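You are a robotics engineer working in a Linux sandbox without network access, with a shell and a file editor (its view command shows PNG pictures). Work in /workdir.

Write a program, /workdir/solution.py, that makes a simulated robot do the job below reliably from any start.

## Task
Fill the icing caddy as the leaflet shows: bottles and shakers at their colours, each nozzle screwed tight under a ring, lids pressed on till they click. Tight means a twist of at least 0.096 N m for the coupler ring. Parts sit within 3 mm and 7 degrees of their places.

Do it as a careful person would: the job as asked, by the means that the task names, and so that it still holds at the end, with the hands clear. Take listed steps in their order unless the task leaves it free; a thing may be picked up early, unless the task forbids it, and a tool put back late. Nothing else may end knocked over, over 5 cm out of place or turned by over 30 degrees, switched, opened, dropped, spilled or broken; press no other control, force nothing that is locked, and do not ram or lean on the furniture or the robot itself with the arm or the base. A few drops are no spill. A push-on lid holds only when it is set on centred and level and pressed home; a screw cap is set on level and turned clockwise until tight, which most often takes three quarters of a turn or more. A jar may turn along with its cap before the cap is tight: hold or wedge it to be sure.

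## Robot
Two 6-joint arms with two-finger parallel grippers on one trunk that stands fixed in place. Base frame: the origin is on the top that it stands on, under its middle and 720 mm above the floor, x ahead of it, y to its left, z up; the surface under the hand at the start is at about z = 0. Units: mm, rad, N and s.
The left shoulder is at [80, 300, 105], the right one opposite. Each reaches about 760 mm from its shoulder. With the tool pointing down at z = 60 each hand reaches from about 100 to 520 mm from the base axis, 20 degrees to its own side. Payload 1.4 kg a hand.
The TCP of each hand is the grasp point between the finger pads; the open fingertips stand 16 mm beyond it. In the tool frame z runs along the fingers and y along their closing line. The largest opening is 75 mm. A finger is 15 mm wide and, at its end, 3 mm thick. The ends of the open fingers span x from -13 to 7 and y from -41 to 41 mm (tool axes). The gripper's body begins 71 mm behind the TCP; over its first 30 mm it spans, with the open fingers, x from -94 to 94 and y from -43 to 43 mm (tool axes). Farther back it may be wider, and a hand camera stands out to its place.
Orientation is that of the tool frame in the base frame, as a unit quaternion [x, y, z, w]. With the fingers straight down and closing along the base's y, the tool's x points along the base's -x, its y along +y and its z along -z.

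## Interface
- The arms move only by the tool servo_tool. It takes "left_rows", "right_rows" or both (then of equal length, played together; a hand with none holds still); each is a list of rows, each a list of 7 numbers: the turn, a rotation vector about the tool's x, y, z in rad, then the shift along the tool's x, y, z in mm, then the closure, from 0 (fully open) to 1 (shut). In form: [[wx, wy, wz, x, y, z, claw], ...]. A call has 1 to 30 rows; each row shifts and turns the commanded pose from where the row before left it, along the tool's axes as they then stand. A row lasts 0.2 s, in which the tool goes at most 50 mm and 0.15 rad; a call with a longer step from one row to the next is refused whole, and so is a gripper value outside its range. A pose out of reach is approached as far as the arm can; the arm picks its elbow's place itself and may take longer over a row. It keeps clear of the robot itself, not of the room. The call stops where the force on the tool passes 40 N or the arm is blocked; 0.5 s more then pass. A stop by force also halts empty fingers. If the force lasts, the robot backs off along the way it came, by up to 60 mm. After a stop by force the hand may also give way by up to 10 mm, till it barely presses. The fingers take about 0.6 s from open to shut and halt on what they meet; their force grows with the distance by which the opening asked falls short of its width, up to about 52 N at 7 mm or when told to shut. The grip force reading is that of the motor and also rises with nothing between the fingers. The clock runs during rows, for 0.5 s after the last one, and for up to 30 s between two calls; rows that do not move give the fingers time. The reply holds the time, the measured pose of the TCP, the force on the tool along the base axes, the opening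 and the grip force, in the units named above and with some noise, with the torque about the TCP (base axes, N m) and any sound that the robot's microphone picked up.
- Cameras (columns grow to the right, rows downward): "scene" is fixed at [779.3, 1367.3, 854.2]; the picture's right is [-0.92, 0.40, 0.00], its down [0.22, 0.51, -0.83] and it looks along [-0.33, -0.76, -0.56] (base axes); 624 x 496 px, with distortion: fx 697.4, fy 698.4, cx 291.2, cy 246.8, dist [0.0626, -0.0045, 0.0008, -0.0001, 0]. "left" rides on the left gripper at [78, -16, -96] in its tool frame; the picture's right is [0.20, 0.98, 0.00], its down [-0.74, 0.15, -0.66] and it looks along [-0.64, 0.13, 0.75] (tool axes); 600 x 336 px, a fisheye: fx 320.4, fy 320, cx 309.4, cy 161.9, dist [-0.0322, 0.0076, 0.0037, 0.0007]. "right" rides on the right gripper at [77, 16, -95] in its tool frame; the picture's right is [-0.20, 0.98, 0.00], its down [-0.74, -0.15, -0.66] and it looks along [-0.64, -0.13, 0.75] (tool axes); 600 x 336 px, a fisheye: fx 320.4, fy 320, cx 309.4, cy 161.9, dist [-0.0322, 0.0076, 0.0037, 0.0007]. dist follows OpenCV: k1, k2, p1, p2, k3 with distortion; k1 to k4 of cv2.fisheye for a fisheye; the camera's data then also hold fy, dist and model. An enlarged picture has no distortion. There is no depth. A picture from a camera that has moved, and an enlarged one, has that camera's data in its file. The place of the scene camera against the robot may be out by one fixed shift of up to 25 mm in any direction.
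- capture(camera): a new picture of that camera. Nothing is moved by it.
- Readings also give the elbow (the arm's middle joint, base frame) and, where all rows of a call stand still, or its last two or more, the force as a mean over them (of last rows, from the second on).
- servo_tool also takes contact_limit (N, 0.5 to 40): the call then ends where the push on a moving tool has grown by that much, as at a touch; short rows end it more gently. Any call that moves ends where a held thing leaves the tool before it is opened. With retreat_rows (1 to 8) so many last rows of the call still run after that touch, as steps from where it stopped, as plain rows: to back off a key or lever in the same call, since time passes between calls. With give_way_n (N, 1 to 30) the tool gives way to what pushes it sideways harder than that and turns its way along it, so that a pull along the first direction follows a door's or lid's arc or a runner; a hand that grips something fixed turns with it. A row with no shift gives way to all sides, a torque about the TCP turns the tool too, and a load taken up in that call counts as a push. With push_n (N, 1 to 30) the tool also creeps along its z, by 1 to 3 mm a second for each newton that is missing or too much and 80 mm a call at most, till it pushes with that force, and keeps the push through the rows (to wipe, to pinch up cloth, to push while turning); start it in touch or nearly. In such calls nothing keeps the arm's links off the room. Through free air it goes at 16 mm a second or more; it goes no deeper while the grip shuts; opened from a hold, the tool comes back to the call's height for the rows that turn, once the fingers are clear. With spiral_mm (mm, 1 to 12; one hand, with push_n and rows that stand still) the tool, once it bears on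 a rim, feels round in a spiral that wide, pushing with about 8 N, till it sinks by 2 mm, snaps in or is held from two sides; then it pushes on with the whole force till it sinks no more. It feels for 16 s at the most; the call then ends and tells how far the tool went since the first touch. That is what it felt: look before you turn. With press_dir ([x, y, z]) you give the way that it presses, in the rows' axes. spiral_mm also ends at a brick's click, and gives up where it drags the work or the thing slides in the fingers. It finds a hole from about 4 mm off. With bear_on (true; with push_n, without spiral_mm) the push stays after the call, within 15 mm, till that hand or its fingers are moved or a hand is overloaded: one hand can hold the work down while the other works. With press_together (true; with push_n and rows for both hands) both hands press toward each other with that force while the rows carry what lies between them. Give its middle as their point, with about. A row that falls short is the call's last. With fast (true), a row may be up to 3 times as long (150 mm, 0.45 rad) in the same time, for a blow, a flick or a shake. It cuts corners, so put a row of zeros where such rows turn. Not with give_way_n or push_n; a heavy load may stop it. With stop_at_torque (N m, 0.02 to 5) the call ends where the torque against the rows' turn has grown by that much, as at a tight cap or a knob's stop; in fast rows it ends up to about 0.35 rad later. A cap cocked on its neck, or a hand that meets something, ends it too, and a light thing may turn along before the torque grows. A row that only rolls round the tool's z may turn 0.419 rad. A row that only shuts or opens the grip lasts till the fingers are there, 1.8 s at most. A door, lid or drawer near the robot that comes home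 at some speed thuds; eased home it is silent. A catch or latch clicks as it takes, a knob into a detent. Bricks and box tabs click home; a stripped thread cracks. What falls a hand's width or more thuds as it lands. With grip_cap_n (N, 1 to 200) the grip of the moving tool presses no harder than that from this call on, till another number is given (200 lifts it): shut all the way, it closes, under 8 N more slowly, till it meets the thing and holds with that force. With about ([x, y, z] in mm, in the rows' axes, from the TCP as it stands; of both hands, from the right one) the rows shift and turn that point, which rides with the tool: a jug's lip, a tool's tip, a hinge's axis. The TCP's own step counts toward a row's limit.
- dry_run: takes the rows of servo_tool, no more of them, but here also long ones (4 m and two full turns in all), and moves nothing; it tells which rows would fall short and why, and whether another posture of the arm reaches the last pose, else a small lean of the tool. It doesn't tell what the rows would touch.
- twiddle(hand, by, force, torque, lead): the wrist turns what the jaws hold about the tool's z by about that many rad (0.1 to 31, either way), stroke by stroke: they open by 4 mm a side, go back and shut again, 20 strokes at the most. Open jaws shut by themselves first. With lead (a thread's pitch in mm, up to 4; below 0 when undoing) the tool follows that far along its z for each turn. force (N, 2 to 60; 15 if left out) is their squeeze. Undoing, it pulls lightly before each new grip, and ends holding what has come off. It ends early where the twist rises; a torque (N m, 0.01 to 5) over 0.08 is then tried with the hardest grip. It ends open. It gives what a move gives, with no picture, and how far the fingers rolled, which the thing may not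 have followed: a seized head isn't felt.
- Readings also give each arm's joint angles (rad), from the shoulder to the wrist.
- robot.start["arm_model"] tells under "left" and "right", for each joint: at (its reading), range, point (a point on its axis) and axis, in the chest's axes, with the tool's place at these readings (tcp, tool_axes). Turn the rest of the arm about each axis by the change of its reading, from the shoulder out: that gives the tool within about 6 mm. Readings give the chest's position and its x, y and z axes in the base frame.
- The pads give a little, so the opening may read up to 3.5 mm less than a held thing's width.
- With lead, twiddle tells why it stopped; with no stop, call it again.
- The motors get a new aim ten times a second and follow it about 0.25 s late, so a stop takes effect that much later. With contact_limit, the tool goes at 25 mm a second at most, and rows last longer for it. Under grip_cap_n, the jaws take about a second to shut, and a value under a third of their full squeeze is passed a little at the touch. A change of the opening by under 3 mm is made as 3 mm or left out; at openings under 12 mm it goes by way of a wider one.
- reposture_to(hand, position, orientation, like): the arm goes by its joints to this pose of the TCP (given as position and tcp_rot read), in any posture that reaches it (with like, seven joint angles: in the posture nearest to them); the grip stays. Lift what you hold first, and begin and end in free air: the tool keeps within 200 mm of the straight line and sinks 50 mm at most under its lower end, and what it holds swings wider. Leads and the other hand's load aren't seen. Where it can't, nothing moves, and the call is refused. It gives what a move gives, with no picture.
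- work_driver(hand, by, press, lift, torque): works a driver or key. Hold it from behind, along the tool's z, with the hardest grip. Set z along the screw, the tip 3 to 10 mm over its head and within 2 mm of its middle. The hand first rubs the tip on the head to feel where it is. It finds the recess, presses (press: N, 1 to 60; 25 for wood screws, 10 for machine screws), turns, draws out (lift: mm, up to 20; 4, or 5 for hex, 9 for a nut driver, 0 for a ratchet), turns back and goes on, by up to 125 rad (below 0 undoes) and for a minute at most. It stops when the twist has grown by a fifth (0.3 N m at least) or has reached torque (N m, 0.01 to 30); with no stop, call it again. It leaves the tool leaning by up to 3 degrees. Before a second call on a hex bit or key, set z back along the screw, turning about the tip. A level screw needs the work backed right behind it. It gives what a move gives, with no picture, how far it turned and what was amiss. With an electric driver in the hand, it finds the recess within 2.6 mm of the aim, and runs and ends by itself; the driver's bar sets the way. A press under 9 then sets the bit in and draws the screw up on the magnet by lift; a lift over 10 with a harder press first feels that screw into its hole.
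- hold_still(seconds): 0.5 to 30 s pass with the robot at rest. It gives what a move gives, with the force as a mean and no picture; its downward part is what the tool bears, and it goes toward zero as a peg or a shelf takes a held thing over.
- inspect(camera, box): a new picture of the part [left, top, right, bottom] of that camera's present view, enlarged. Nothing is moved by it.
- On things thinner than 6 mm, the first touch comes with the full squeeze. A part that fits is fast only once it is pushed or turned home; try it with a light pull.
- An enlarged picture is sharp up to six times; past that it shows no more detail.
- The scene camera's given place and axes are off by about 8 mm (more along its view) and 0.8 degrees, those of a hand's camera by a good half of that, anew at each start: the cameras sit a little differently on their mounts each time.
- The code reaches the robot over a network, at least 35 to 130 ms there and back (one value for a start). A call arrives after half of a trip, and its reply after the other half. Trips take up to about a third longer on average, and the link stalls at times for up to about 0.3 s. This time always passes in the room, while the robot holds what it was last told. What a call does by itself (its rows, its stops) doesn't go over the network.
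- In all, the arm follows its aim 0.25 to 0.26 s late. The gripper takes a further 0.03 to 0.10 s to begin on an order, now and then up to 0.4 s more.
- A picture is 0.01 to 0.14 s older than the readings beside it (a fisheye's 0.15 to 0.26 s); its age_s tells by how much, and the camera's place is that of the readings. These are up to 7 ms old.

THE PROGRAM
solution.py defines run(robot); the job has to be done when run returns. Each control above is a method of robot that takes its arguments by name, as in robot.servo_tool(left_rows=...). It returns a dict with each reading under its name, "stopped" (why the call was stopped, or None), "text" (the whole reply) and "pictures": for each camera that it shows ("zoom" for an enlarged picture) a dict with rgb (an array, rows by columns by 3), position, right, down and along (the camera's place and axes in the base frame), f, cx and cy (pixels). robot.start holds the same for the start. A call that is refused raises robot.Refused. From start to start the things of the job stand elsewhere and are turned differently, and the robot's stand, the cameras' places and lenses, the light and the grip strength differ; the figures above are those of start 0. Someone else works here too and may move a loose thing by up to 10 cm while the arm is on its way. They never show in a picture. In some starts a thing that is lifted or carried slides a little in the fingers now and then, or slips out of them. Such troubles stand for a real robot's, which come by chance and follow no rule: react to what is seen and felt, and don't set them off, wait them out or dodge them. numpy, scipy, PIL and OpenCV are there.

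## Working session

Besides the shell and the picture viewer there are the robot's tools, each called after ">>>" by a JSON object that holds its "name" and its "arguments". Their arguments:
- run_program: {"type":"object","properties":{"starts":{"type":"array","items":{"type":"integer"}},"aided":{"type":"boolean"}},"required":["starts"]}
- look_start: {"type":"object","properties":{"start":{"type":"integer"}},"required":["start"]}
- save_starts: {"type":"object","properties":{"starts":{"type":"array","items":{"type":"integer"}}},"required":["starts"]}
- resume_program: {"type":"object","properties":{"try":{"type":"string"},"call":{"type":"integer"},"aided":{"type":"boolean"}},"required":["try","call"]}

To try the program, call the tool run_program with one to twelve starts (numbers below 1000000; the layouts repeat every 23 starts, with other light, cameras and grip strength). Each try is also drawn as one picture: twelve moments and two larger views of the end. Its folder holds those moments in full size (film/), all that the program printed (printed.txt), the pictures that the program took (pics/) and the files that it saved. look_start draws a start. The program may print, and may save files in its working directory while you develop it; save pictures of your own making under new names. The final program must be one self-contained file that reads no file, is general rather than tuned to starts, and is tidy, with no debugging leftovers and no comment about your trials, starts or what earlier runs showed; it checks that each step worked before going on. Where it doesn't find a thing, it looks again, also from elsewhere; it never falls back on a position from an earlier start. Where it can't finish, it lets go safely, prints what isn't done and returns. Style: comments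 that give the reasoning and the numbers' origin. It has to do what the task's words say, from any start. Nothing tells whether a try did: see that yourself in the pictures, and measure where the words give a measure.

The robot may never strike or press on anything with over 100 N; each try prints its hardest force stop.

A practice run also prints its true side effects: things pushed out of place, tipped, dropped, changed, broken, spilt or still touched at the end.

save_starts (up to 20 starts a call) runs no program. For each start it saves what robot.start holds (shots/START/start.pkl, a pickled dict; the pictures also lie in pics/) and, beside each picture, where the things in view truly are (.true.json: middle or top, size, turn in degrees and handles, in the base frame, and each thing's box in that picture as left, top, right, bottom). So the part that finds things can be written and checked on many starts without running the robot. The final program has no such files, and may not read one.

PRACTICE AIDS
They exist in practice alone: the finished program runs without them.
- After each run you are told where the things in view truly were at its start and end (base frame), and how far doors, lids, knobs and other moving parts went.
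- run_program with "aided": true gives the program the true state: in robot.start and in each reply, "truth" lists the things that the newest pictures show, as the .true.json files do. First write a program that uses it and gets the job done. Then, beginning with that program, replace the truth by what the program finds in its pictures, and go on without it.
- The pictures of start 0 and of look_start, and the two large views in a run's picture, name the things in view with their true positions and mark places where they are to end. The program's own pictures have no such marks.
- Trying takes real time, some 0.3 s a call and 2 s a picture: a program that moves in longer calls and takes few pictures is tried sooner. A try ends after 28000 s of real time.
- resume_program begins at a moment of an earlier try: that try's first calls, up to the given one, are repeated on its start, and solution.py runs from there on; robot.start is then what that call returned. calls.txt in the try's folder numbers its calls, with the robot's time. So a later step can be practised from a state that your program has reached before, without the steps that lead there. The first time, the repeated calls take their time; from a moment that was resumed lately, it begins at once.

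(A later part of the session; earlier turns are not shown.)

```bash
cd /workdir && ls -la . src exp tools && wc -l src/*.py
```

```text
.:
total 76
drwxr-xr-x 10 agent agent  4096 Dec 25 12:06 .
drwxr-xr-x 22 root  root   4096 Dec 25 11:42 ..
drwxr-xr-x  2 agent agent  4096 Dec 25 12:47 exp
drwxr-xr-x  2 agent agent  4096 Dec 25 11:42 pics
drwxr-xr-x 16 agent agent  4096 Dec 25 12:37 runs
drwxr-xr-x 42 agent agent  4096 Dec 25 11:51 shots
-rw-r--r--  1 agent agent 29832 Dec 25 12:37 solution.py
drwxr-xr-x  2 agent agent  4096 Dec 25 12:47 src
drwxr-xr-x  3 agent agent  4096 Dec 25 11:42 start0
drwxr-xr-x  2 agent agent  4096 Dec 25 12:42 tools
drwxr-xr-x  2 agent agent  4096 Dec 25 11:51 v

exp:
total 38144
drwxr-xr-x  2 agent agent     4096 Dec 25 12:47 .
drwxr-xr-x 10 agent agent     4096 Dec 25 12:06 ..
-rw-r--r--  1 agent agent  2164838 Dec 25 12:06 a1.pkl
-rw-r--r--  1 agent agent     3366 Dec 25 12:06 a1.py
-rw-r--r--  1 agent agent  2164632 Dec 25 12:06 a2.pkl
-rw-r--r--  1 agent agent     1441 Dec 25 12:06 a2.py
-rw-r--r--  1 agent agent  2219792 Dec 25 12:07 a3.pkl
-rw-r--r--  1 agent agent     1114 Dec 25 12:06 a3.py
-rw-r--r--  1 agent agent     2204 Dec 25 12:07 a4.py
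-rw-r--r--  1 agent agent     4218 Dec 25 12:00 base.py
-rw-r--r--  1 agent agent     1563 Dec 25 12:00 e1.py
-rw-r--r--  1 agent agent     2529 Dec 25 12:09 e2.py
-rw-r--r--  1 agent agent     2148 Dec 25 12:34 e3.py
-rw-r--r--  1 agent agent     1447 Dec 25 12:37 e4.py
-rw-r--r--  1 agent agent     3066 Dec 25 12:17 f1.py
-rw-r--r--  1 agent agent     3997 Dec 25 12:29 g1.py
-rw-r--r--  1 agent agent      940 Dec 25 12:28 g2.py
-rw-r--r--  1 agent agent     1630 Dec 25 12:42 h1.py
-rw-r--r--  1 agent agent 32409299 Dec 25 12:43 h2.pkl
-rw-r--r--  1 agent agent     1421 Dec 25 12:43 h2.py
-rw-r--r--  1 agent agent     1184 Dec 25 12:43 h3.py
-rw-r--r--  1 agent agent     1383 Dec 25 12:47 h4.py
-rw-r--r--  1 agent agent     1259 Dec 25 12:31 m1.py
-rw-r--r--  1 agent agent      930 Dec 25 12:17 shapes0.py
-rw-r--r--  1 agent agent     4282 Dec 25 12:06 vis0.py

src:
total 72
drwxr-xr-x  2 agent agent  4096 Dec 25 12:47 .
drwxr-xr-x 10 agent agent  4096 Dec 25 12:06 ..
-rw-r--r--  1 agent agent  3839 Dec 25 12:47 a_geometry.py
-rw-r--r--  1 agent agent 10285 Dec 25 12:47 b_shapes.py
-rw-r--r--  1 agent agent  1177 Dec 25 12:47 bb_kinds.py
-rw-r--r--  1 agent agent 11304 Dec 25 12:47 c_vision.py
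-rw-r--r--  1 agent agent  8645 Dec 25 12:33 d_arm.py
-rw-r--r--  1 agent agent  7721 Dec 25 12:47 e_world.py
-rw-r--r--  1 agent agent  9881 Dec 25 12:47 f_eyes.py

tools:
total 28
drwxr-xr-x  2 agent agent 4096 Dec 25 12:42 .
drwxr-xr-x 10 agent agent 4096 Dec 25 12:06 ..
-rw-r--r--  1 agent agent  175 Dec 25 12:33 build.py
-rw-r--r--  1 agent agent  611 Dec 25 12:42 dev.py
-rw-r--r--  1 agent agent  365 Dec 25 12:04 lg.py
-rw-r--r--  1 agent agent  887 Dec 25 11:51 mont.py
-rw-r--r--  1 agent agent  253 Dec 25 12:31 tr.py
  127 src/a_geometry.py
  212 src/b_shapes.py
   19 src/bb_kinds.py
  213 src/c_vision.py
  161 src/d_arm.py
  152 src/e_world.py
  185 src/f_eyes.py
 1069 total
```

```bash
cd /workdir && cat src/a_geometry.py src/b_shapes.py src/bb_kinds.py
```

```text
import itertools

import cv2
import numpy as np
from scipy.optimize import linear_sum_assignment
from scipy.spatial.transform import Rotation

cv2.setNumThreads(1)  # the pictures are small, and the room's clock runs on processor time

# ---------------------------------------------------------------------------------------------
# Geometry. A pose is a 4 x 4 matrix; lengths are in mm and angles in rad. A "step" is a small
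# change of a pose: a rotation vector about the pose's own origin, then a shift (parent's axes).
# ---------------------------------------------------------------------------------------------
DEG = np.pi / 180
UP = np.array([0.0, 0.0, 1.0])


def norm(v):
    return np.linalg.norm(v, axis=-1)


def unit(v):
    v = np.asarray(v, float)
    return v / np.maximum(norm(v), 1e-12)[..., None]


def wrap(angle, period=2 * np.pi):
    return (angle + period / 2) % period - period / 2


def bearing(v):
    return np.arctan2(v[1], v[0])


def heading(angle):
    return np.array([np.cos(angle), np.sin(angle), 0.0])


def rotation(vector):
    return cv2.Rodrigues(np.asarray(vector, float))[0]


def about(axis, angle):
    """Rotation about coordinate axis 0, 1 or 2; the angle may be an array."""
    c, s = np.cos(angle), np.sin(angle)
    i, j = (axis + 1) % 3, (axis + 2) % 3
    R = np.zeros(np.shape(angle) + (3, 3))
    R[..., axis, axis] = 1
    R[..., i, i], R[..., i, j], R[..., j, i], R[..., j, j] = c, -s, s, c
    return R


def turn_onto(a, b):
    """The least rotation that takes the unit vector a onto b."""
    axis = np.cross(a, b)
    if norm(axis) < 1e-9:
        axis = np.cross(a, [0.6, 0.8, 0.0] if abs(a[2]) > 0.5 else UP)
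    return rotation(unit(axis) * np.arctan2(norm(np.cross(a, b)), a @ b))


def pose(R=np.eye(3), p=(0.0, 0.0, 0.0)):
    R, p = np.asarray(R), np.asarray(p)
    T = np.zeros(np.broadcast_shapes(R.shape[:-2], p.shape[:-1]) + (4, 4))
    T[..., :3, :3], T[..., :3, 3], T[..., 3, 3] = R, p, 1
    return T


def inverse(T):
    return pose(T[:3, :3].T, -T[:3, :3].T @ T[:3, 3])


def apply(T, points):
    return np.asarray(points, float) @ T[:3, :3].T + T[:3, 3]


def shifted(T, shift):
    T = T.copy()
    T[..., :3, 3] += shift
    return T


def stepped(T, step):
    return pose(rotation(step[:3]) @ T[:3, :3], T[:3, 3] + step[3:])


def step_between(A, B):
    turn = Rotation.from_matrix(B[:3, :3] @ A[:3, :3].T).as_rotvec()
    return np.r_[turn, B[:3, 3] - A[:3, 3]]


def lean(T):
    """Angle between a pose's z axis and the vertical."""
    return np.arccos(np.clip(T[2, 2], -1, 1))


def spread(tilt=0.0, spin=0.0, across=0.0, height=0.0):
    """Covariance of a step from its standard deviations, in degrees and mm."""
    return np.diag(np.square([tilt * DEG, tilt * DEG, spin * DEG, across, across, height]))


def in_axes(covariance, R):
    """A step's covariance after its axes have been turned by R."""
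    B = np.kron(np.eye(2), R)
    return B @ covariance @ B.T


def box_distance(points, half):
    d = np.abs(points) - half
    return norm(np.maximum(d, 0)) + np.minimum(d.max(-1), 0)


def segment_distance(points, a, b):
    t = np.clip((points - a) @ (b - a) / ((b - a) @ (b - a)), 0, 1)
    return norm(points - a - t[..., None] * (b - a))


def polygon_distance(points, corners):
    """Signed distance of plane points from a polygon, negative inside."""
    distance = np.full(points.shape[:-1], np.inf)
    inside = np.zeros(points.shape[:-1], bool)
    x, y = points[..., 0], points[..., 1]
    for a, b in zip(corners, np.roll(corners, -1, 0)):
        distance = np.minimum(distance, segment_distance(points, a, b))
        if a[1] != b[1]:
            crossing = a[0] + (y - a[1]) * (b[0] - a[0]) / (b[1] - a[1])
            inside ^= ((a[1] > y) != (b[1] > y)) & (x < crossing)
    return np.where(inside, -distance, distance)
# ---------------------------------------------------------------------------------------------
# Shapes. Each has its foot at the origin and gives its signed distance, and its outline as seen
# from an eye (points with tangents).
# ---------------------------------------------------------------------------------------------
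def line(a, b, pitch=2.0):
    a, b = np.asarray(a, float), np.asarray(b, float)
    count = max(1, round(norm(b - a) / pitch))
    along = (np.arange(count)[:, None] + 0.5) / count
    return a + along * (b - a), np.tile(unit(b - a), (count, 1))


def circle(radius, centre, count):
    a = np.arange(count) * 2 * np.pi / count
    out = np.c_[np.cos(a), np.sin(a), 0 * a]
    return centre + radius * out, np.cross(UP, out)


def joined(edges):
    return tuple(np.concatenate(part) for part in zip(*edges))


class Solid:
    def outline(self, eye):
        """The edges that the body does not hide itself."""
        points, tangents = self.edges(eye)
        way = np.geomspace(1, self.height + self.radius, 20)[:, None]
        sight = points[:, None] + unit(eye - points)[:, None] * way
        free = self.distance(sight).min(1) > -0.25
        return points[free], tangents[free]


class Turned(Solid):
    """A body of revolution. The profile (r, z) runs outward along the foot, up, and inward.

    Rims show where they stand against the background; those named as creases show all round,
    and so do the painted marks (circles as radius and centre).
    """

    CELL = 0.2  # mm between the entries of the distance table

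    def __init__(self, profile, creases=(), marks=()):
        self.profile = profile = np.array(profile, float)
        self.radius, self.height = profile.max(0)
        sides = unit(np.roll(profile, -1, 0) - profile)
        normals = sides[:, ::-1] * [1, -1]
        self.walls = [(a, b, n) for a, b, n in zip(profile, profile[1:], normals)
                      if n[0] > 0.3 and norm(b - a) > 3]
        rims = []
        for i, (r, z) in enumerate(profile):
            if r > 0:
                points, tangents = circle(r, UP * z, int(16 + 2 * r))
                out = np.cross(tangents, UP)
                faces = np.stack([out * n[0] + UP * n[1] for n in (normals[i - 1], normals[i])], 1)
                rims.append((points, tangents, faces, np.full(len(points), i in creases)))
        for r, centre in marks:
            points, tangents = circle(r, np.array(centre), int(4 + 3 * r))
            rims.append((points, tangents, np.tile(UP, (len(points), 2, 1)),
                         np.ones(len(points), bool)))
        self.rims = joined(rims)
        r, z = np.meshgrid(np.arange(0, self.radius + 4, self.CELL),
                           np.arange(-4, self.height + 4, self.CELL), indexing="ij")
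        across_axis = np.where(profile * [1, 0] + [0, 1] == 0, -20, profile)
        self.table = polygon_distance(np.stack([r, z], -1), across_axis)

    def distance(self, points):
        at = np.stack([np.hypot(points[..., 0], points[..., 1]), points[..., 2] + 4], -1) / self.CELL
        cell = np.clip(np.round(at), 0, np.array(self.table.shape) - 1).astype(int)
        beyond = np.maximum(norm(at - cell) - 1, 0) * self.CELL
        return self.table[cell[..., 0], cell[..., 1]] + beyond

    def edges(self, eye):
        points, tangents, faces, crease = self.rims
        facing = np.einsum("nki,ni->nk", faces, eye - points) > 0
        shows = (facing[:, 0] != facing[:, 1]) | (crease & facing[:, 0])
        edges = [(points[shows], tangents[shows])]
        for a, b, n in self.walls:  # a cone's two lines that the sight grazes
            cosine = (a[0] - n[1] / n[0] * (eye[2] - a[1])) / max(np.hypot(*eye[:2]), 1e-6)
            for side in (-1, 1) if abs(cosine) < 1 else ():
                out = heading(bearing(eye) + side * np.arccos(cosine))
                edges.append(line(out * a[0] + UP * a[1], out * b[0] + UP * b[1]))
        return joined(edges)


class Bottle(Solid):
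    """A square body with rounded edges under a turned neck."""

    def __init__(self, width, shoulder, rounding, neck):
        self.neck, self.rounding, self.middle = neck, rounding, UP * shoulder / 2
        self.core = np.array([width, width, shoulder]) / 2 - rounding
        self.radius, self.height = norm(self.core[:2]) + rounding, neck.height

    def distance(self, points):
        return np.minimum(box_distance(points - self.middle, self.core) - self.rounding,
                          self.neck.distance(points))

    def edges(self, eye):
        edges = [self.neck.edges(eye)]
        for axis, *signs in itertools.product(range(3), (-1, 1), (-1, 1)):
            way, quadrant = np.eye(3)[axis], np.insert(signs, axis, 0)
            middle = self.middle + quadrant * self.core
            out = unit(np.cross(way, eye - middle))
            out *= np.sign(out @ quadrant)
            if (out * quadrant).min() >= 0:  # the sight grazes this rounded edge
                middle = middle + self.rounding * out
                edges.append(line(middle - way * self.core, middle + way * self.core, 3))
        return joined(edges)


def rectangle(centre, half, pitch):
    corners = np.add(centre, np.array([[1, 1, 0], [-1, 1, 0], [-1, -1, 0], [1, -1, 0]]) * [*half, 0])
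    return joined([line(a, b, pitch) for a, b in zip(corners, np.roll(corners, -1, 0))])


class Board:
    """A flat slab of which the upper face's border shows."""

    def __init__(self, length, width, height):
        self.half = np.array([length, width, height]) / 2
        self.radius, self.height = norm(self.half[:2]), height
        self.border = rectangle(UP * height, self.half[:2], 7)

    def distance(self, points):
        return box_distance(points - UP * self.half, self.half)

    def outline(self, eye):
        return self.border


class Caddy(Board):
    """The block with a row of square pockets and a row of round ones, each above its label."""

    def __init__(self):
        super().__init__(263.3, 133.8, 24.0)
        self.floor, self.square, self.round = 4.0, 21.3, 17.25  # the pockets' floor and half widths
        self.squares = np.array([[x, 34.5, self.height] for x in (-97.5, -32.5, 32.5, 97.5)])
        self.rounds = np.array([[x, -30.5, self.height] for x in (-65, 0, 65)])
        self.labels = np.vstack([self.squares - [0, 31.0, 0], self.rounds - [0, 26.7, 0]])
        self.border = joined([self.border]
                             + [rectangle(p, (self.square,) * 2, 5) for p in self.squares]
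                             + [circle(self.round, p, 22) for p in self.rounds]
                             + [rectangle(p, (17.4, 5.65), 4) for p in self.labels])

    def distance(self, points):
        plan = points[..., None, :2]
        wall = np.minimum(np.abs(plan - self.squares[:, :2]).max(-1).min(-1) - self.square,
                          norm(plan - self.rounds[:, :2]).min(-1) - self.round)
        return np.maximum(super().distance(points), -np.maximum(wall, self.floor - points[..., 2]))


class Gripper:
    """The gripper in the tool's frame, as measured in the cameras' pictures."""

    TIP, FRONT = 16.0, 6.9  # the fingertips' z; the x of the fingers' straight side
    radius, height = 95.0, -90.0  # a ball round fingers and body, as for the other shapes
    # Corners of a finger, with y counted outward from the opening, and the edges that show.
    CORNERS = np.array([[6.77, 2.55, 16], [6.92, 7.25, -11.24], [6.6, 24.94, -53],
                        [-5.82, -0.18, 16], [-53.76, 2.24, -39], [6.23, 0.07, 16]])
    EDGES = ((0, 1), (1, 2), (3, 4), (5, 3))

    def __init__(self, opening):
        self.opening = opening

    @staticmethod
    def thickness(z):
        return np.interp(z, [-53, -11.2, 16], [25, 7.25, 2.55])

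    @staticmethod
    def back(z):
        return np.interp(z, [-52, -48, 16], [-88, -62, -5.8])

    def distance(self, points):
        x, y, z = np.moveaxis(points, -1, 0)
        y = np.abs(y) - self.opening / 2
        finger = np.max([-y, y - self.thickness(z), x - self.FRONT, 0.75 * (self.back(z) - x),
                         z - self.TIP, -75 - z], 0)
        return np.minimum(finger, box_distance(points - [-41, 0, -85], [50, 44, 16]))

    def outline(self, eye):
        edges = []
        for side, (i, j) in itertools.product((-1, 1), self.EDGES):
            a, b = (self.CORNERS[[i, j]] + [0, self.opening / 2, 0]) * [1, side, 1]
            edges.append(line(a + 0.08 * (b - a), b - 0.12 * (b - a), 2.5))
        return joined(edges)

    def balls(self, camera):
        """Balls (x, y, z, radius) that stand for the hand; the fingers are a skin of points."""
        balls = []
        for z in (16, 11, 5, -2, -11, -20, -30, -40, -51):
            across = np.linspace(self.back(z), self.FRONT, int(2 - self.back(z) / 6.5))
            skin = [(x, self.thickness(z)) for x in across] + [(x, 0) for x in across[[0, -1]]]
            balls += [(x, side * (y + self.opening / 2), z, 0) for x, y in skin for side in (-1, 1)]
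        balls += itertools.product(np.linspace(-80, -2, 5), (-32, -11, 11, 32), [-81], [13])
        balls += [(-44, 0, z, 31) for z in (-110, -135)]  # the roll motor
        lens = camera + [10, 0, -3]
        balls += [(*p, 7) for p in np.linspace([-16, 0, -118], lens, 8)] + [(*lens, 16)]
        return np.array(balls, float)


# The parts, with their sizes as measured in close pictures (their outer sizes are round numbers).
BOTTLE = Bottle(40, 62, 3.7, Turned(
    [(0, 62), (12.3, 62), (12.3, 77.5), (7.9, 77.5), (7.9, 84.5), (6.35, 86), (0, 86)],
    creases=[1], marks=[(5, (0, 0, 86))]))
NOZZLE = Turned([(0, 0), (11.77, 0), (11.77, 1.7), (9.68, 1.7), (9.68, 11), (3.6, 32), (0, 32)],
                creases=[1, 2, 3, 5], marks=[(2.3, (0, 0, 32))])
RING = Turned([(13, 0), (17.05, 0), (17.05, 15), (10.45, 15), (10.45, 11), (13, 11)],
              creases=[1, 2, 3])
SHAKER = Turned([(0, 0), (14.9, 0), (16, 1.1), (16, 42.7), (14.9, 43.8), (14, 43.8), (14, 49.6),
                 (11.6, 52), (0, 52)], creases=[5], marks=[(11.6, (0, 0, 52))])
LID = Turned([(0, 0), (17, 0), (17, 11.6), (15.6, 13), (0, 13)], creases=[1],
             marks=[(1.65, UP * 13 + 7.1 * (k > 0) * heading(k * np.pi / 4)) for k in range(9)])
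CADDY = Caddy()
MAT = Board(780, 300, 6)
class Kind:
    """A kind of part: how many there are, how one rests, and where it is gripped."""

    def __init__(self, name, shape, count, foot, paint, spins=1, fallen=()):
        self.name, self.shape, self.count, self.foot = name, shape, count, foot
        self.paint = circle(paint[0], UP * paint[1], 16)[0]  # points that show its colour
        self.may_lie = name in ('nozzle', 'shaker')
        self.standing = [pose(about(2, a * DEG)) for a in spins]
        # Other ways to rest, each as a lean and the height of the foot's middle then.
        self.fallen = [pose(about(2, a * DEG) @ about(1, tilt * DEG), UP * height)
                       for tilt, height in fallen for a in range(0, 360, 15 if tilt < 180 else 360)]


BOTTLES = Kind("bottle", BOTTLE, 4, 20, (17, 52), range(0, 90, 15), [(90, 20)])
NOZZLES = Kind("nozzle", NOZZLE, 4, 12, (3, 20), [0], [(104.5, 11.4)])
RINGS = Kind("ring", RING, 4, 17, (14, 13), [0], [(180, 15), (90, 17)])
SHAKERS = Kind("shaker", SHAKER, 3, 15, (8, 34), [0], [(90, 16)])
LIDS = Kind("lid", LID, 3, 17, (12, 11), [0, 22], [(180, 13), (90, 17)])
KINDS = (BOTTLES, SHAKERS, LIDS, RINGS, NOZZLES)  # the plainest to see first
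```

```bash
cd /workdir && cat src/c_vision.py src/d_arm.py
```

```text
# ---------------------------------------------------------------------------------------------
# Pictures, and the fit of a shape's edges to a picture
# ---------------------------------------------------------------------------------------------
def camera_pose(picture):
    """The pose that a picture's data give; the axes are rounded there, so they are squared up."""
    U, _, Vt = np.linalg.svd(np.c_[picture["right"], picture["down"], picture["along"]])
    return pose(U @ Vt, picture["position"])


def disc(radius):
    return cv2.getStructuringElement(cv2.MORPH_ELLIPSE, (2 * radius + 1,) * 2)


class View:
    """A picture with its lens. Points are in the camera's frame."""

    def __init__(self, picture, scale=1.0):
        self.given = camera_pose(picture)
        self.model, self.dist = picture.get("model"), picture.get("dist")
        self.rgb = picture["rgb"].astype(np.float32)
        self.f = np.array([picture["f"], picture.get("fy", picture["f"])], float)
        self.centre = np.array([picture["cx"], picture["cy"]], float)
        self.size = np.array(self.rgb.shape[1::-1])
        if scale < 0.95:
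            size = np.round(self.size * scale).astype(int)
            self.rgb = cv2.resize(self.rgb, tuple(size), interpolation=cv2.INTER_AREA)
            self.f = self.f * size / self.size
            self.centre = (self.centre + 0.5) * size / self.size - 0.5
            self.size = size
        # Logarithmic brightness makes an edge in the shade count like one in the light.
        self.image = cv2.GaussianBlur(100 * np.log(self.rgb + 40), (0, 0), 0.8)
        self.maps = {}

    def pixel(self, points):
        x, y, z = np.moveaxis(points, -1, 0)
        k = self.dist
        if self.model == "fisheye":
            r = np.maximum(np.hypot(x, y), 1e-9)
            angle = np.arctan2(r, z)
            a = np.minimum(angle, 1.3) ** 2
            gain = angle / r * (1 + a * (k[0] + a * (k[1] + a * (k[2] + a * k[3]))))
        else:
            gain = 1 / np.maximum(z, 1e-3)
            if self.model:  # the tangential terms come to less than half a pixel
                a = np.minimum((x * x + y * y) * gain * gain, 2)
                gain = gain * (1 + a * (k[0] + a * (k[1] + a * k[4])))
        return np.stack([x * gain, y * gain], -1) * self.f + self.centre

    def ray(self, pixels):
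        """Directions through pixels of an enlarged picture, which has no distortion."""
        xy = (np.asarray(pixels, float) - self.centre) / self.f
        return unit(np.concatenate([xy, np.ones_like(xy[..., :1])], -1))

    def outline(self, shape, T):
        """A shape's outline at the pose T: points, their pixels, and the normals there."""
        points, tangents = shape.outline(inverse(T)[:3, 3])
        points, tangents = apply(T, points), tangents @ T[:3, :3].T
        keep = np.abs((tangents * unit(points)).sum(1)) < 0.93  # not where seen end on
        points, tangents = points[keep], tangents[keep]
        pixels = self.pixel(points)
        return points, pixels, unit(self.pixel(points + 0.05 * tangents) - pixels)[:, ::-1] * [-1, 1]

    def holds(self, pixels, border=3):
        return ((pixels > border) & (pixels < self.size - 1 - border)).all(-1)

    def sample(self, layer, pixels):
        grid = pixels.astype(np.float32).reshape(-1, pixels.shape[-2], 2)
        values = cv2.remap(layer, grid, None, cv2.INTER_LINEAR, borderMode=cv2.BORDER_REPLICATE)
        return values.reshape(pixels.shape[:-1] + layer.shape[2:])

    def edge_maps(self, slack):
        """For 8 directions, how surely (0 to 1) such an edge lies within slack pixels."""
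        if not self.maps:
            gx, gy = cv2.Sobel(self.image, -1, 1, 0) / 8, cv2.Sobel(self.image, -1, 0, 1) / 8
            xx, xy, yy = (cv2.transform(a, np.ones((1, 3))) for a in (gx * gx, gx * gy, gy * gy))
            power = xx + yy + 1e-6
            # Shadows and highlights have wide slopes; only a narrow crest of slope is an edge.
            crest = cv2.morphologyEx(np.sqrt(power), cv2.MORPH_TOPHAT, disc(2))
            # Most of a picture is plain, so a low quantile of the slope measures the grain.
            self.faint = max(0.8, 2.2 * np.sqrt(np.quantile(power[::3, ::3], 0.35)))
            self.sure = crest ** 2 / (crest ** 2 + np.float32(self.faint) ** 2)
            twice_cos, twice_sin = (xx - yy) / power, 2 * xy / power
            along = [np.maximum(twice_cos * c + twice_sin * s, 0)
                     for c, s, _ in np.float32([heading(k * np.pi / 4) for k in range(8)])]
            self.maps[0] = np.stack([a * a * a * self.sure for a in along])
        if slack not in self.maps:
            self.maps[slack] = np.stack([
                cv2.blur(cv2.dilate(m, disc(slack - 1)), (2 * slack + 1,) * 2) if slack > 1 else
                cv2.GaussianBlur(m, (3, 3), 0) for m in self.maps[0]])
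        return self.maps[slack]

    @staticmethod
    def way(normals):
        return np.round(np.arctan2(normals[:, 1], normals[:, 0]) * 8 / np.pi).astype(int) % 8

    def support(self, pixels, normals, slack):
        """The edge maps' values at pixels, each for the direction of its normal."""
        way = self.way(normals)
        at = np.clip(np.round(pixels).astype(int), 0, self.size - 1)
        return self.edge_maps(slack).take((way * self.size[1] + at[..., 1]) * self.size[0] + at[..., 0])

    def seek(self, pixels, normals, reach):
        """Offset along each normal of the likeliest edge within reach, and its weight."""
        self.edge_maps(0)
        offsets = np.arange(-reach - 1, reach + 1.01, 0.5)
        line = pixels[:, None] + offsets[:, None] * normals[:, None]
        along = (normals[:, ::-1] * [1, -1])[:, None]
        profile = sum(self.sample(self.image, line + d * along) for d in (-2, 0, 2)) / 3
        slope, offsets = norm(profile[:, 2:] - profile[:, :-2]), offsets[1:-1]
        before, here, after = slope[:, :-2], slope[:, 1:-1], slope[:, 2:]
        sure = self.sample(self.sure, line[:, 2:-2])
        merit = ((here >= before) & (here > after)) * sure * here ** 0.25 \
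            * np.exp(-0.5 * (offsets[1:-1] / reach) ** 2)
        best = np.arange(len(pixels)), merit.argmax(1)
        a, b, c = before[best], here[best], after[best]
        offset = offsets[1:-1][best[1]] + 0.25 * (a - c) / np.minimum(a - 2 * b + c, -1e-6)
        found = merit[best] > 0
        return offset * found, found * sure[best]


class Fit:
    """Fits a shape's pose in a camera's frame, given a guess and that guess's covariance.

    hidden(points) tells which points other things cover. Afterwards: pose, score (0 to 1, the
    share of the outline in view that lies on edges), shown (the share that is in view), and the
    measurement in information form (information, pull) about the guess.
    """

    GRID = 3000  # the most poses that the coarse search tries

    def __init__(self, view, shape, guess, covariance, hidden=None, tries=4):
        self.view, self.shape, self.guess, self.hidden = view, shape, guess, hidden
        values, vectors = np.linalg.eigh(covariance)
        self.root = vectors * np.sqrt(np.maximum(values, 1e-14))
        self.pose, self.score, self.shown, self.merit = guess, 0.0, 0.0, -1.0
        for start in self.search(tries):
            self.refine(start)

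    def outline(self, T):
        points, pixels, normals = self.view.outline(self.shape, T)
        keep = self.view.holds(pixels)
        if self.hidden and keep.any():
            keep[keep] = ~self.hidden(points[keep])
        return points[keep], normals[keep], keep.sum() / max(len(keep), 1)

    def flow(self, T, points):
        """The points' pixels, and how these move with a step of the pose."""
        pixels = self.view.pixel(points)
        shift = np.stack([self.view.pixel(points + 0.01 * e) - pixels for e in np.eye(3)], -1) * 100
        return pixels, np.concatenate([np.cross((points - T[:3, 3])[:, None], shift), shift], -1)

    def search(self, tries):
        """The best distinct poses within three standard deviations, from coarse to fine."""
        points, normals, _ = self.outline(self.guess)
        if len(points) < 12:
            return []
        points, normals = (a[::1 + len(points) // 110] for a in (points, normals))
        pixels, flow = self.flow(self.guess, points)
        across = np.einsum("ni,nij->nj", normals, flow @ self.root) / np.sqrt(len(points))
        _, sigmas, ways = np.linalg.svd(across, full_matrices=False)  # pixels per deviation
        flow = (flow @ self.root @ ways.T).reshape(-1, 6).T
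        sigmas = np.maximum(sigmas, 1e-6)
        for slack in (1, 2, 3, 5, 8, 12, 18, 27):
            counts = np.floor(3 * sigmas / (1.3 * slack) + 0.3)
            if np.prod(2 * counts + 1) < 2 * self.GRID:
                break
        z = np.array(list(itertools.product(*(np.arange(-n, n + 1) for n in counts))))
        z = z * 1.3 * slack / sigmas
        z = z[norm(z) < 3.6]
        scatter = np.random.default_rng(0).normal(size=(40, 6)) * np.arange(40).clip(0, 1)[:, None]
        for slack in [s for s in (27, 18, 12, 8, 5, 3, 2, 1) if s <= slack]:
            moved = pixels + (z @ flow).reshape(len(z), -1, 2)
            merit = self.view.support(moved, normals, slack).mean(1) * (1 - 0.008 * norm(z) ** 2)
            best = []
            while len(best) < (tries if slack == 1 else 30) and merit.max() > 0:
                best.append(z[merit.argmax()])
                merit[norm((z - best[-1]) * sigmas) < max(slack, 2)] = 0
            if not best:
                return []
            z = (np.array(best)[:, None] + scatter * np.minimum(0.4 * slack / sigmas, 0.6))
            z = z.reshape(-1, 6)
        return [b @ ways for b in best]

    def refine(self, z):
        """Pull the outline onto the nearest edges, with a reach that shrinks to two pixels."""
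        T = stepped(self.guess, self.root @ z)
        for reach in (5, 3, 2, 2):
            if reach > 2:
                points, normals, shown = self.outline(T)
                if len(points) < 12:
                    return
                on_body = apply(inverse(T), points)
            pixels, flow = self.flow(T, apply(T, on_body))
            offset, sure = self.view.seek(pixels, normals, reach)
            J = np.einsum("ni,nij->nj", normals, flow)
            change = np.zeros(6)
            for _ in range(3):
                miss = offset - J @ self.root @ change
                # Neighbouring points err alike: all count as at most 60 points good to a pixel.
                weight = sure / (1 + (3 * miss / reach) ** 2) * min(1, 60 / len(points))
                H, g = J.T @ (J * weight[:, None]), J.T @ (weight * offset)
                change = np.linalg.solve(self.root.T @ H @ self.root + np.eye(6),
                                         self.root.T @ g - z)
            before, z = self.root @ z, z + change
            T = stepped(self.guess, self.root @ z)
        on_edge = self.view.support(pixels + offset[:, None] * normals, normals, 0)
        score = np.mean(on_edge * np.exp(-0.5 * miss ** 2))
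        merit = score * shown ** 0.25 * (1 - 0.006 * z @ z)
        if merit > self.merit:
            self.pose, self.score, self.shown, self.merit = T, score, shown, merit
            self.information, self.pull = H, g + H @ before
# ---------------------------------------------------------------------------------------------
# The arm: its links, and moves that allow for the friction of its joints
# ---------------------------------------------------------------------------------------------
class Chain:
    """An arm's links, as robot.start["arm_model"] gives them. Joints: swing, shoulder, elbow,
    wrist pitch, wrist yaw and roll, counted alike on both arms. Arrays of poses are taken too."""

    SHOULDER, UPPER, FORE, WRIST = 20.0, 264.03, 252.22, 74.02
    CROOK = 0.24  # the forearm's line lies off the elbow's zero by this angle
    TCP = np.array([44.0, 0.0, 166.28])  # from the wrist's centre, so off the roll axis
    LOW = np.array([-2.5, -1.535, 0.035, -1.535, -1.535, -2.059])
    HIGH = np.array([2.5, 2.059, 3.054, 1.535, 1.535, 2.059])

    def __init__(self, side):
        self.base = np.array([60.0, 300.0 if side == "left" else -300.0, 105.0])

    def links(self, q):
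        """The shoulder, the elbow, the wrist's two joints, and the tool's pose."""
        q = np.moveaxis(q, -1, 0)
        swing, pitch = about(2, q[0]), q[1] + q[2] + q[3]
        points = [self.base + self.SHOULDER * swing[..., 0]]
        for length, angle in ((self.UPPER, q[1]), (self.FORE, q[1] + q[2] - self.CROOK),
                              (self.WRIST, pitch)):
            points.append(points[-1] + length * (swing @ about(1, angle))[..., 2])
        R = swing @ about(1, pitch) @ about(0, q[4]) @ about(2, q[5])
        return *points, pose(R, points[-1] + R @ self.TCP)

    def tool(self, q):
        return self.links(q)[-1]

    def joints(self, T):
        """The joint angles of a tool pose; not a number where it lies too far off."""
        wrist = T[..., :3, 3] - T[..., :3, :3] @ self.TCP - self.base
        swing = np.arctan2(wrist[..., 1], wrist[..., 0])
        M = about(2, -swing) @ T[..., :3, :3]
        pitch = np.arctan2(M[..., 0, 2], M[..., 2, 2]) % (2 * np.pi)
        out = norm(wrist[..., :2]) - self.SHOULDER - self.WRIST * np.sin(pitch)
        up = wrist[..., 2] - self.WRIST * np.cos(pitch)
        cosine = (out ** 2 + up ** 2 - self.UPPER ** 2 - self.FORE ** 2) / (2 * self.UPPER * self.FORE)
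        bend = np.arccos(np.where(np.abs(cosine) < 1, cosine, np.nan))
        shoulder = np.arctan2(out, up) - np.arctan2(self.FORE * np.sin(bend),
                                                    self.UPPER + self.FORE * np.cos(bend))
        elbow = bend + self.CROOK
        return np.stack([swing, shoulder, elbow, pitch - shoulder - elbow,
                         -np.arcsin(np.clip(M[..., 1, 2], -1, 1)),
                         np.arctan2(M[..., 1, 0], M[..., 1, 1])], -1)

    def leeway(self, q):
        """The least angle from a joint to its stop; negative where there is no such posture."""
        return np.nan_to_num(np.minimum(q - self.LOW, self.HIGH - q).min(-1), nan=-1.0)

    def axes(self, q):
        """Each joint's axis, and a point on it."""
        shoulder, elbow, pitch, yaw, T = self.links(q)
        across = heading(q[0] + np.pi / 2)
        axes = [UP, across, across, across, np.cross(across, unit(yaw - pitch)), T[:3, 2]]
        return np.array(axes), np.array([self.base, shoulder, elbow, pitch, yaw, yaw])

    def motion(self, q):
        """The tool's step for a turn of each joint, as columns."""
        axes, points = self.axes(q)
        return np.r_[axes.T, np.cross(axes, self.tool(q)[:3, 3] - points).T]

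    def load(self, q):
        """Gravity's torque (N m) on each joint, from a rough guess at the links' masses."""
        axes, points = self.axes(q)
        masses = ((1, 1.5, points[1:3].mean(0)), (2, 1.0, points[2:4].mean(0)), (3, 0.9, points[4]),
                  (5, 0.5, apply(self.tool(q), [-40, 0, -95])))
        return sum((np.arange(6) <= last) * (np.cross(at - points, -9.81e-3 * kg * UP) * axes).sum(1)
                   for last, kg, at in masses)


class Arm:
    """Moves an arm so that its readings come to the joint angles asked.

    Friction holds a joint until the command leads it by a lag of 10 to 20 mrad, which is 4 to
    8 mm at the tool. So the command is led by that lag, the way that the joint is to move. The
    lag, and an offset that is alike both ways, are learnt from where each move ends.
    """

    STRIDE, TURN = 48.0, 0.145  # just under the most that a row may shift and turn
    BACKLASH = np.array([0.3, 0.3, 0.3, 0.5, 0.5, 1.2]) * DEG  # travel that takes up the play

    def __init__(self, robot, side):
        self.robot, self.side, self.chain = robot, side, Chain(side)
        self.closure, self.play, self.on_move = 0.0, np.zeros(6), None
        self.lag, self.offset = np.array([7, 14, 17, 19, 15, 15]) * 1e-3, np.zeros(6)
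        self.q = None
        self.read(robot.start)
        self.command = self.tool

    def read(self, reply, passed=()):
        """Take in a reply; passed holds joint angles that the arm went through on its way."""
        self.reply = reply
        self.opening = reply[self.side + "_opening"]
        self.tool = pose(Rotation.from_quat(reply[self.side + "_tcp_rot"]).as_matrix(),
                         reply[self.side + "_position"])
        q, play = self.chain.joints(self.tool), self.play
        steps = np.diff([q if self.q is None else self.q, *passed, q], axis=0)
        for step in steps:
            self.play = np.clip(self.play + 2 * step / self.BACKLASH, -1, 1)
        self.q = q
        if self.on_move:
            self.on_move(np.abs(steps).sum(), np.abs(self.play - play))

    def send(self, commands, passed=(), **options):
        """Command these joint angles row by row. False if the robot stopped short."""
        rows = []
        for T in self.chain.tool(np.clip(commands, self.chain.LOW + 0.004, self.chain.HIGH - 0.004)):
            step = step_between(self.command, T)
            count = int(max(norm(step[3:]) / self.STRIDE, norm(step[:3]) / self.TURN)) + 1
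            for _ in range(count):
                back = self.command[:3, :3].T / count
                rows.append([*(back @ step[:3]), *(back @ step[3:]), self.closure])
                self.command = stepped(self.command, step / count)
        for i in range(0, len(rows), 30):
            part = {self.side + "_rows": np.array(rows[i:i + 30]).tolist()}
            reply = self.robot.servo_tool(**part, **options)
            if reply["stopped"]:
                break
        self.read(reply, () if reply["stopped"] else passed)
        if reply["stopped"]:
            self.command = self.tool
        return not reply["stopped"]

    def timed(self, path, pace):
        """Joint angles a row apart along a path, easing in and out; pace is a share of full speed."""
        path = np.concatenate([np.linspace(a, b, 6, endpoint=False) for a, b in zip(path, path[1:])]
                              + [path[-1:]])
        T = self.chain.tool(path)
        turns = Rotation.from_matrix(T[1:, :3, :3] @ T[:-1, :3, :3].transpose(0, 2, 1)).magnitude()
        rows = np.maximum(norm(np.diff(T[:, :3, 3], axis=0)) / self.STRIDE, turns / self.TURN)
        rows = np.r_[0, np.cumsum(rows + 1e-9)] / (0.92 * pace)
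        k = np.arange(int(rows[-1]) + 3)
        speed = np.minimum(np.minimum((k + 1) / 2, (k[::-1] + 0.5) / 3), 1)
        at = np.cumsum(speed) / speed.sum() * rows[-1]
        return np.stack([np.interp(at, rows, joint) for joint in path.T], 1)

    def follow(self, *legs, learn=True, **options):
        """Go along legs, each a path of joint angles and a pace, with a halt after each."""
        here, rows = self.q, []
        for path, pace in legs:
            rows.append(self.timed(np.vstack([here, path]), pace))
            here = rows[-1][-1]
        ways = []
        for start, leg in zip([self.q] + [leg[-1] for leg in rows], rows):
            # A joint that has next to no way to go is left in the middle of its friction.
            ways.append(np.sign(np.diff(np.vstack([start, leg]), axis=0))
                        * (np.ptp(np.vstack([start, leg]), axis=0) > 1e-3))
        rows, ways = np.vstack(rows), np.vstack(ways)
        arrived = self.send(rows + self.offset + self.lag * ways, rows[:-1], **options)
        if arrived and learn:
            short = np.clip(here - self.q, -0.02, 0.02) * np.abs(ways[-1])
            self.offset += 0.8 * short
            self.lag = np.clip(self.lag + 0.2 * short * ways[-1], 0.002, 0.03)
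        return arrived

    def grip(self, closure, **options):
        self.closure = closure
        row = {self.side + "_rows": [[0.0] * 6 + [float(closure)]]}
        self.read(self.robot.servo_tool(**row, **options))
```

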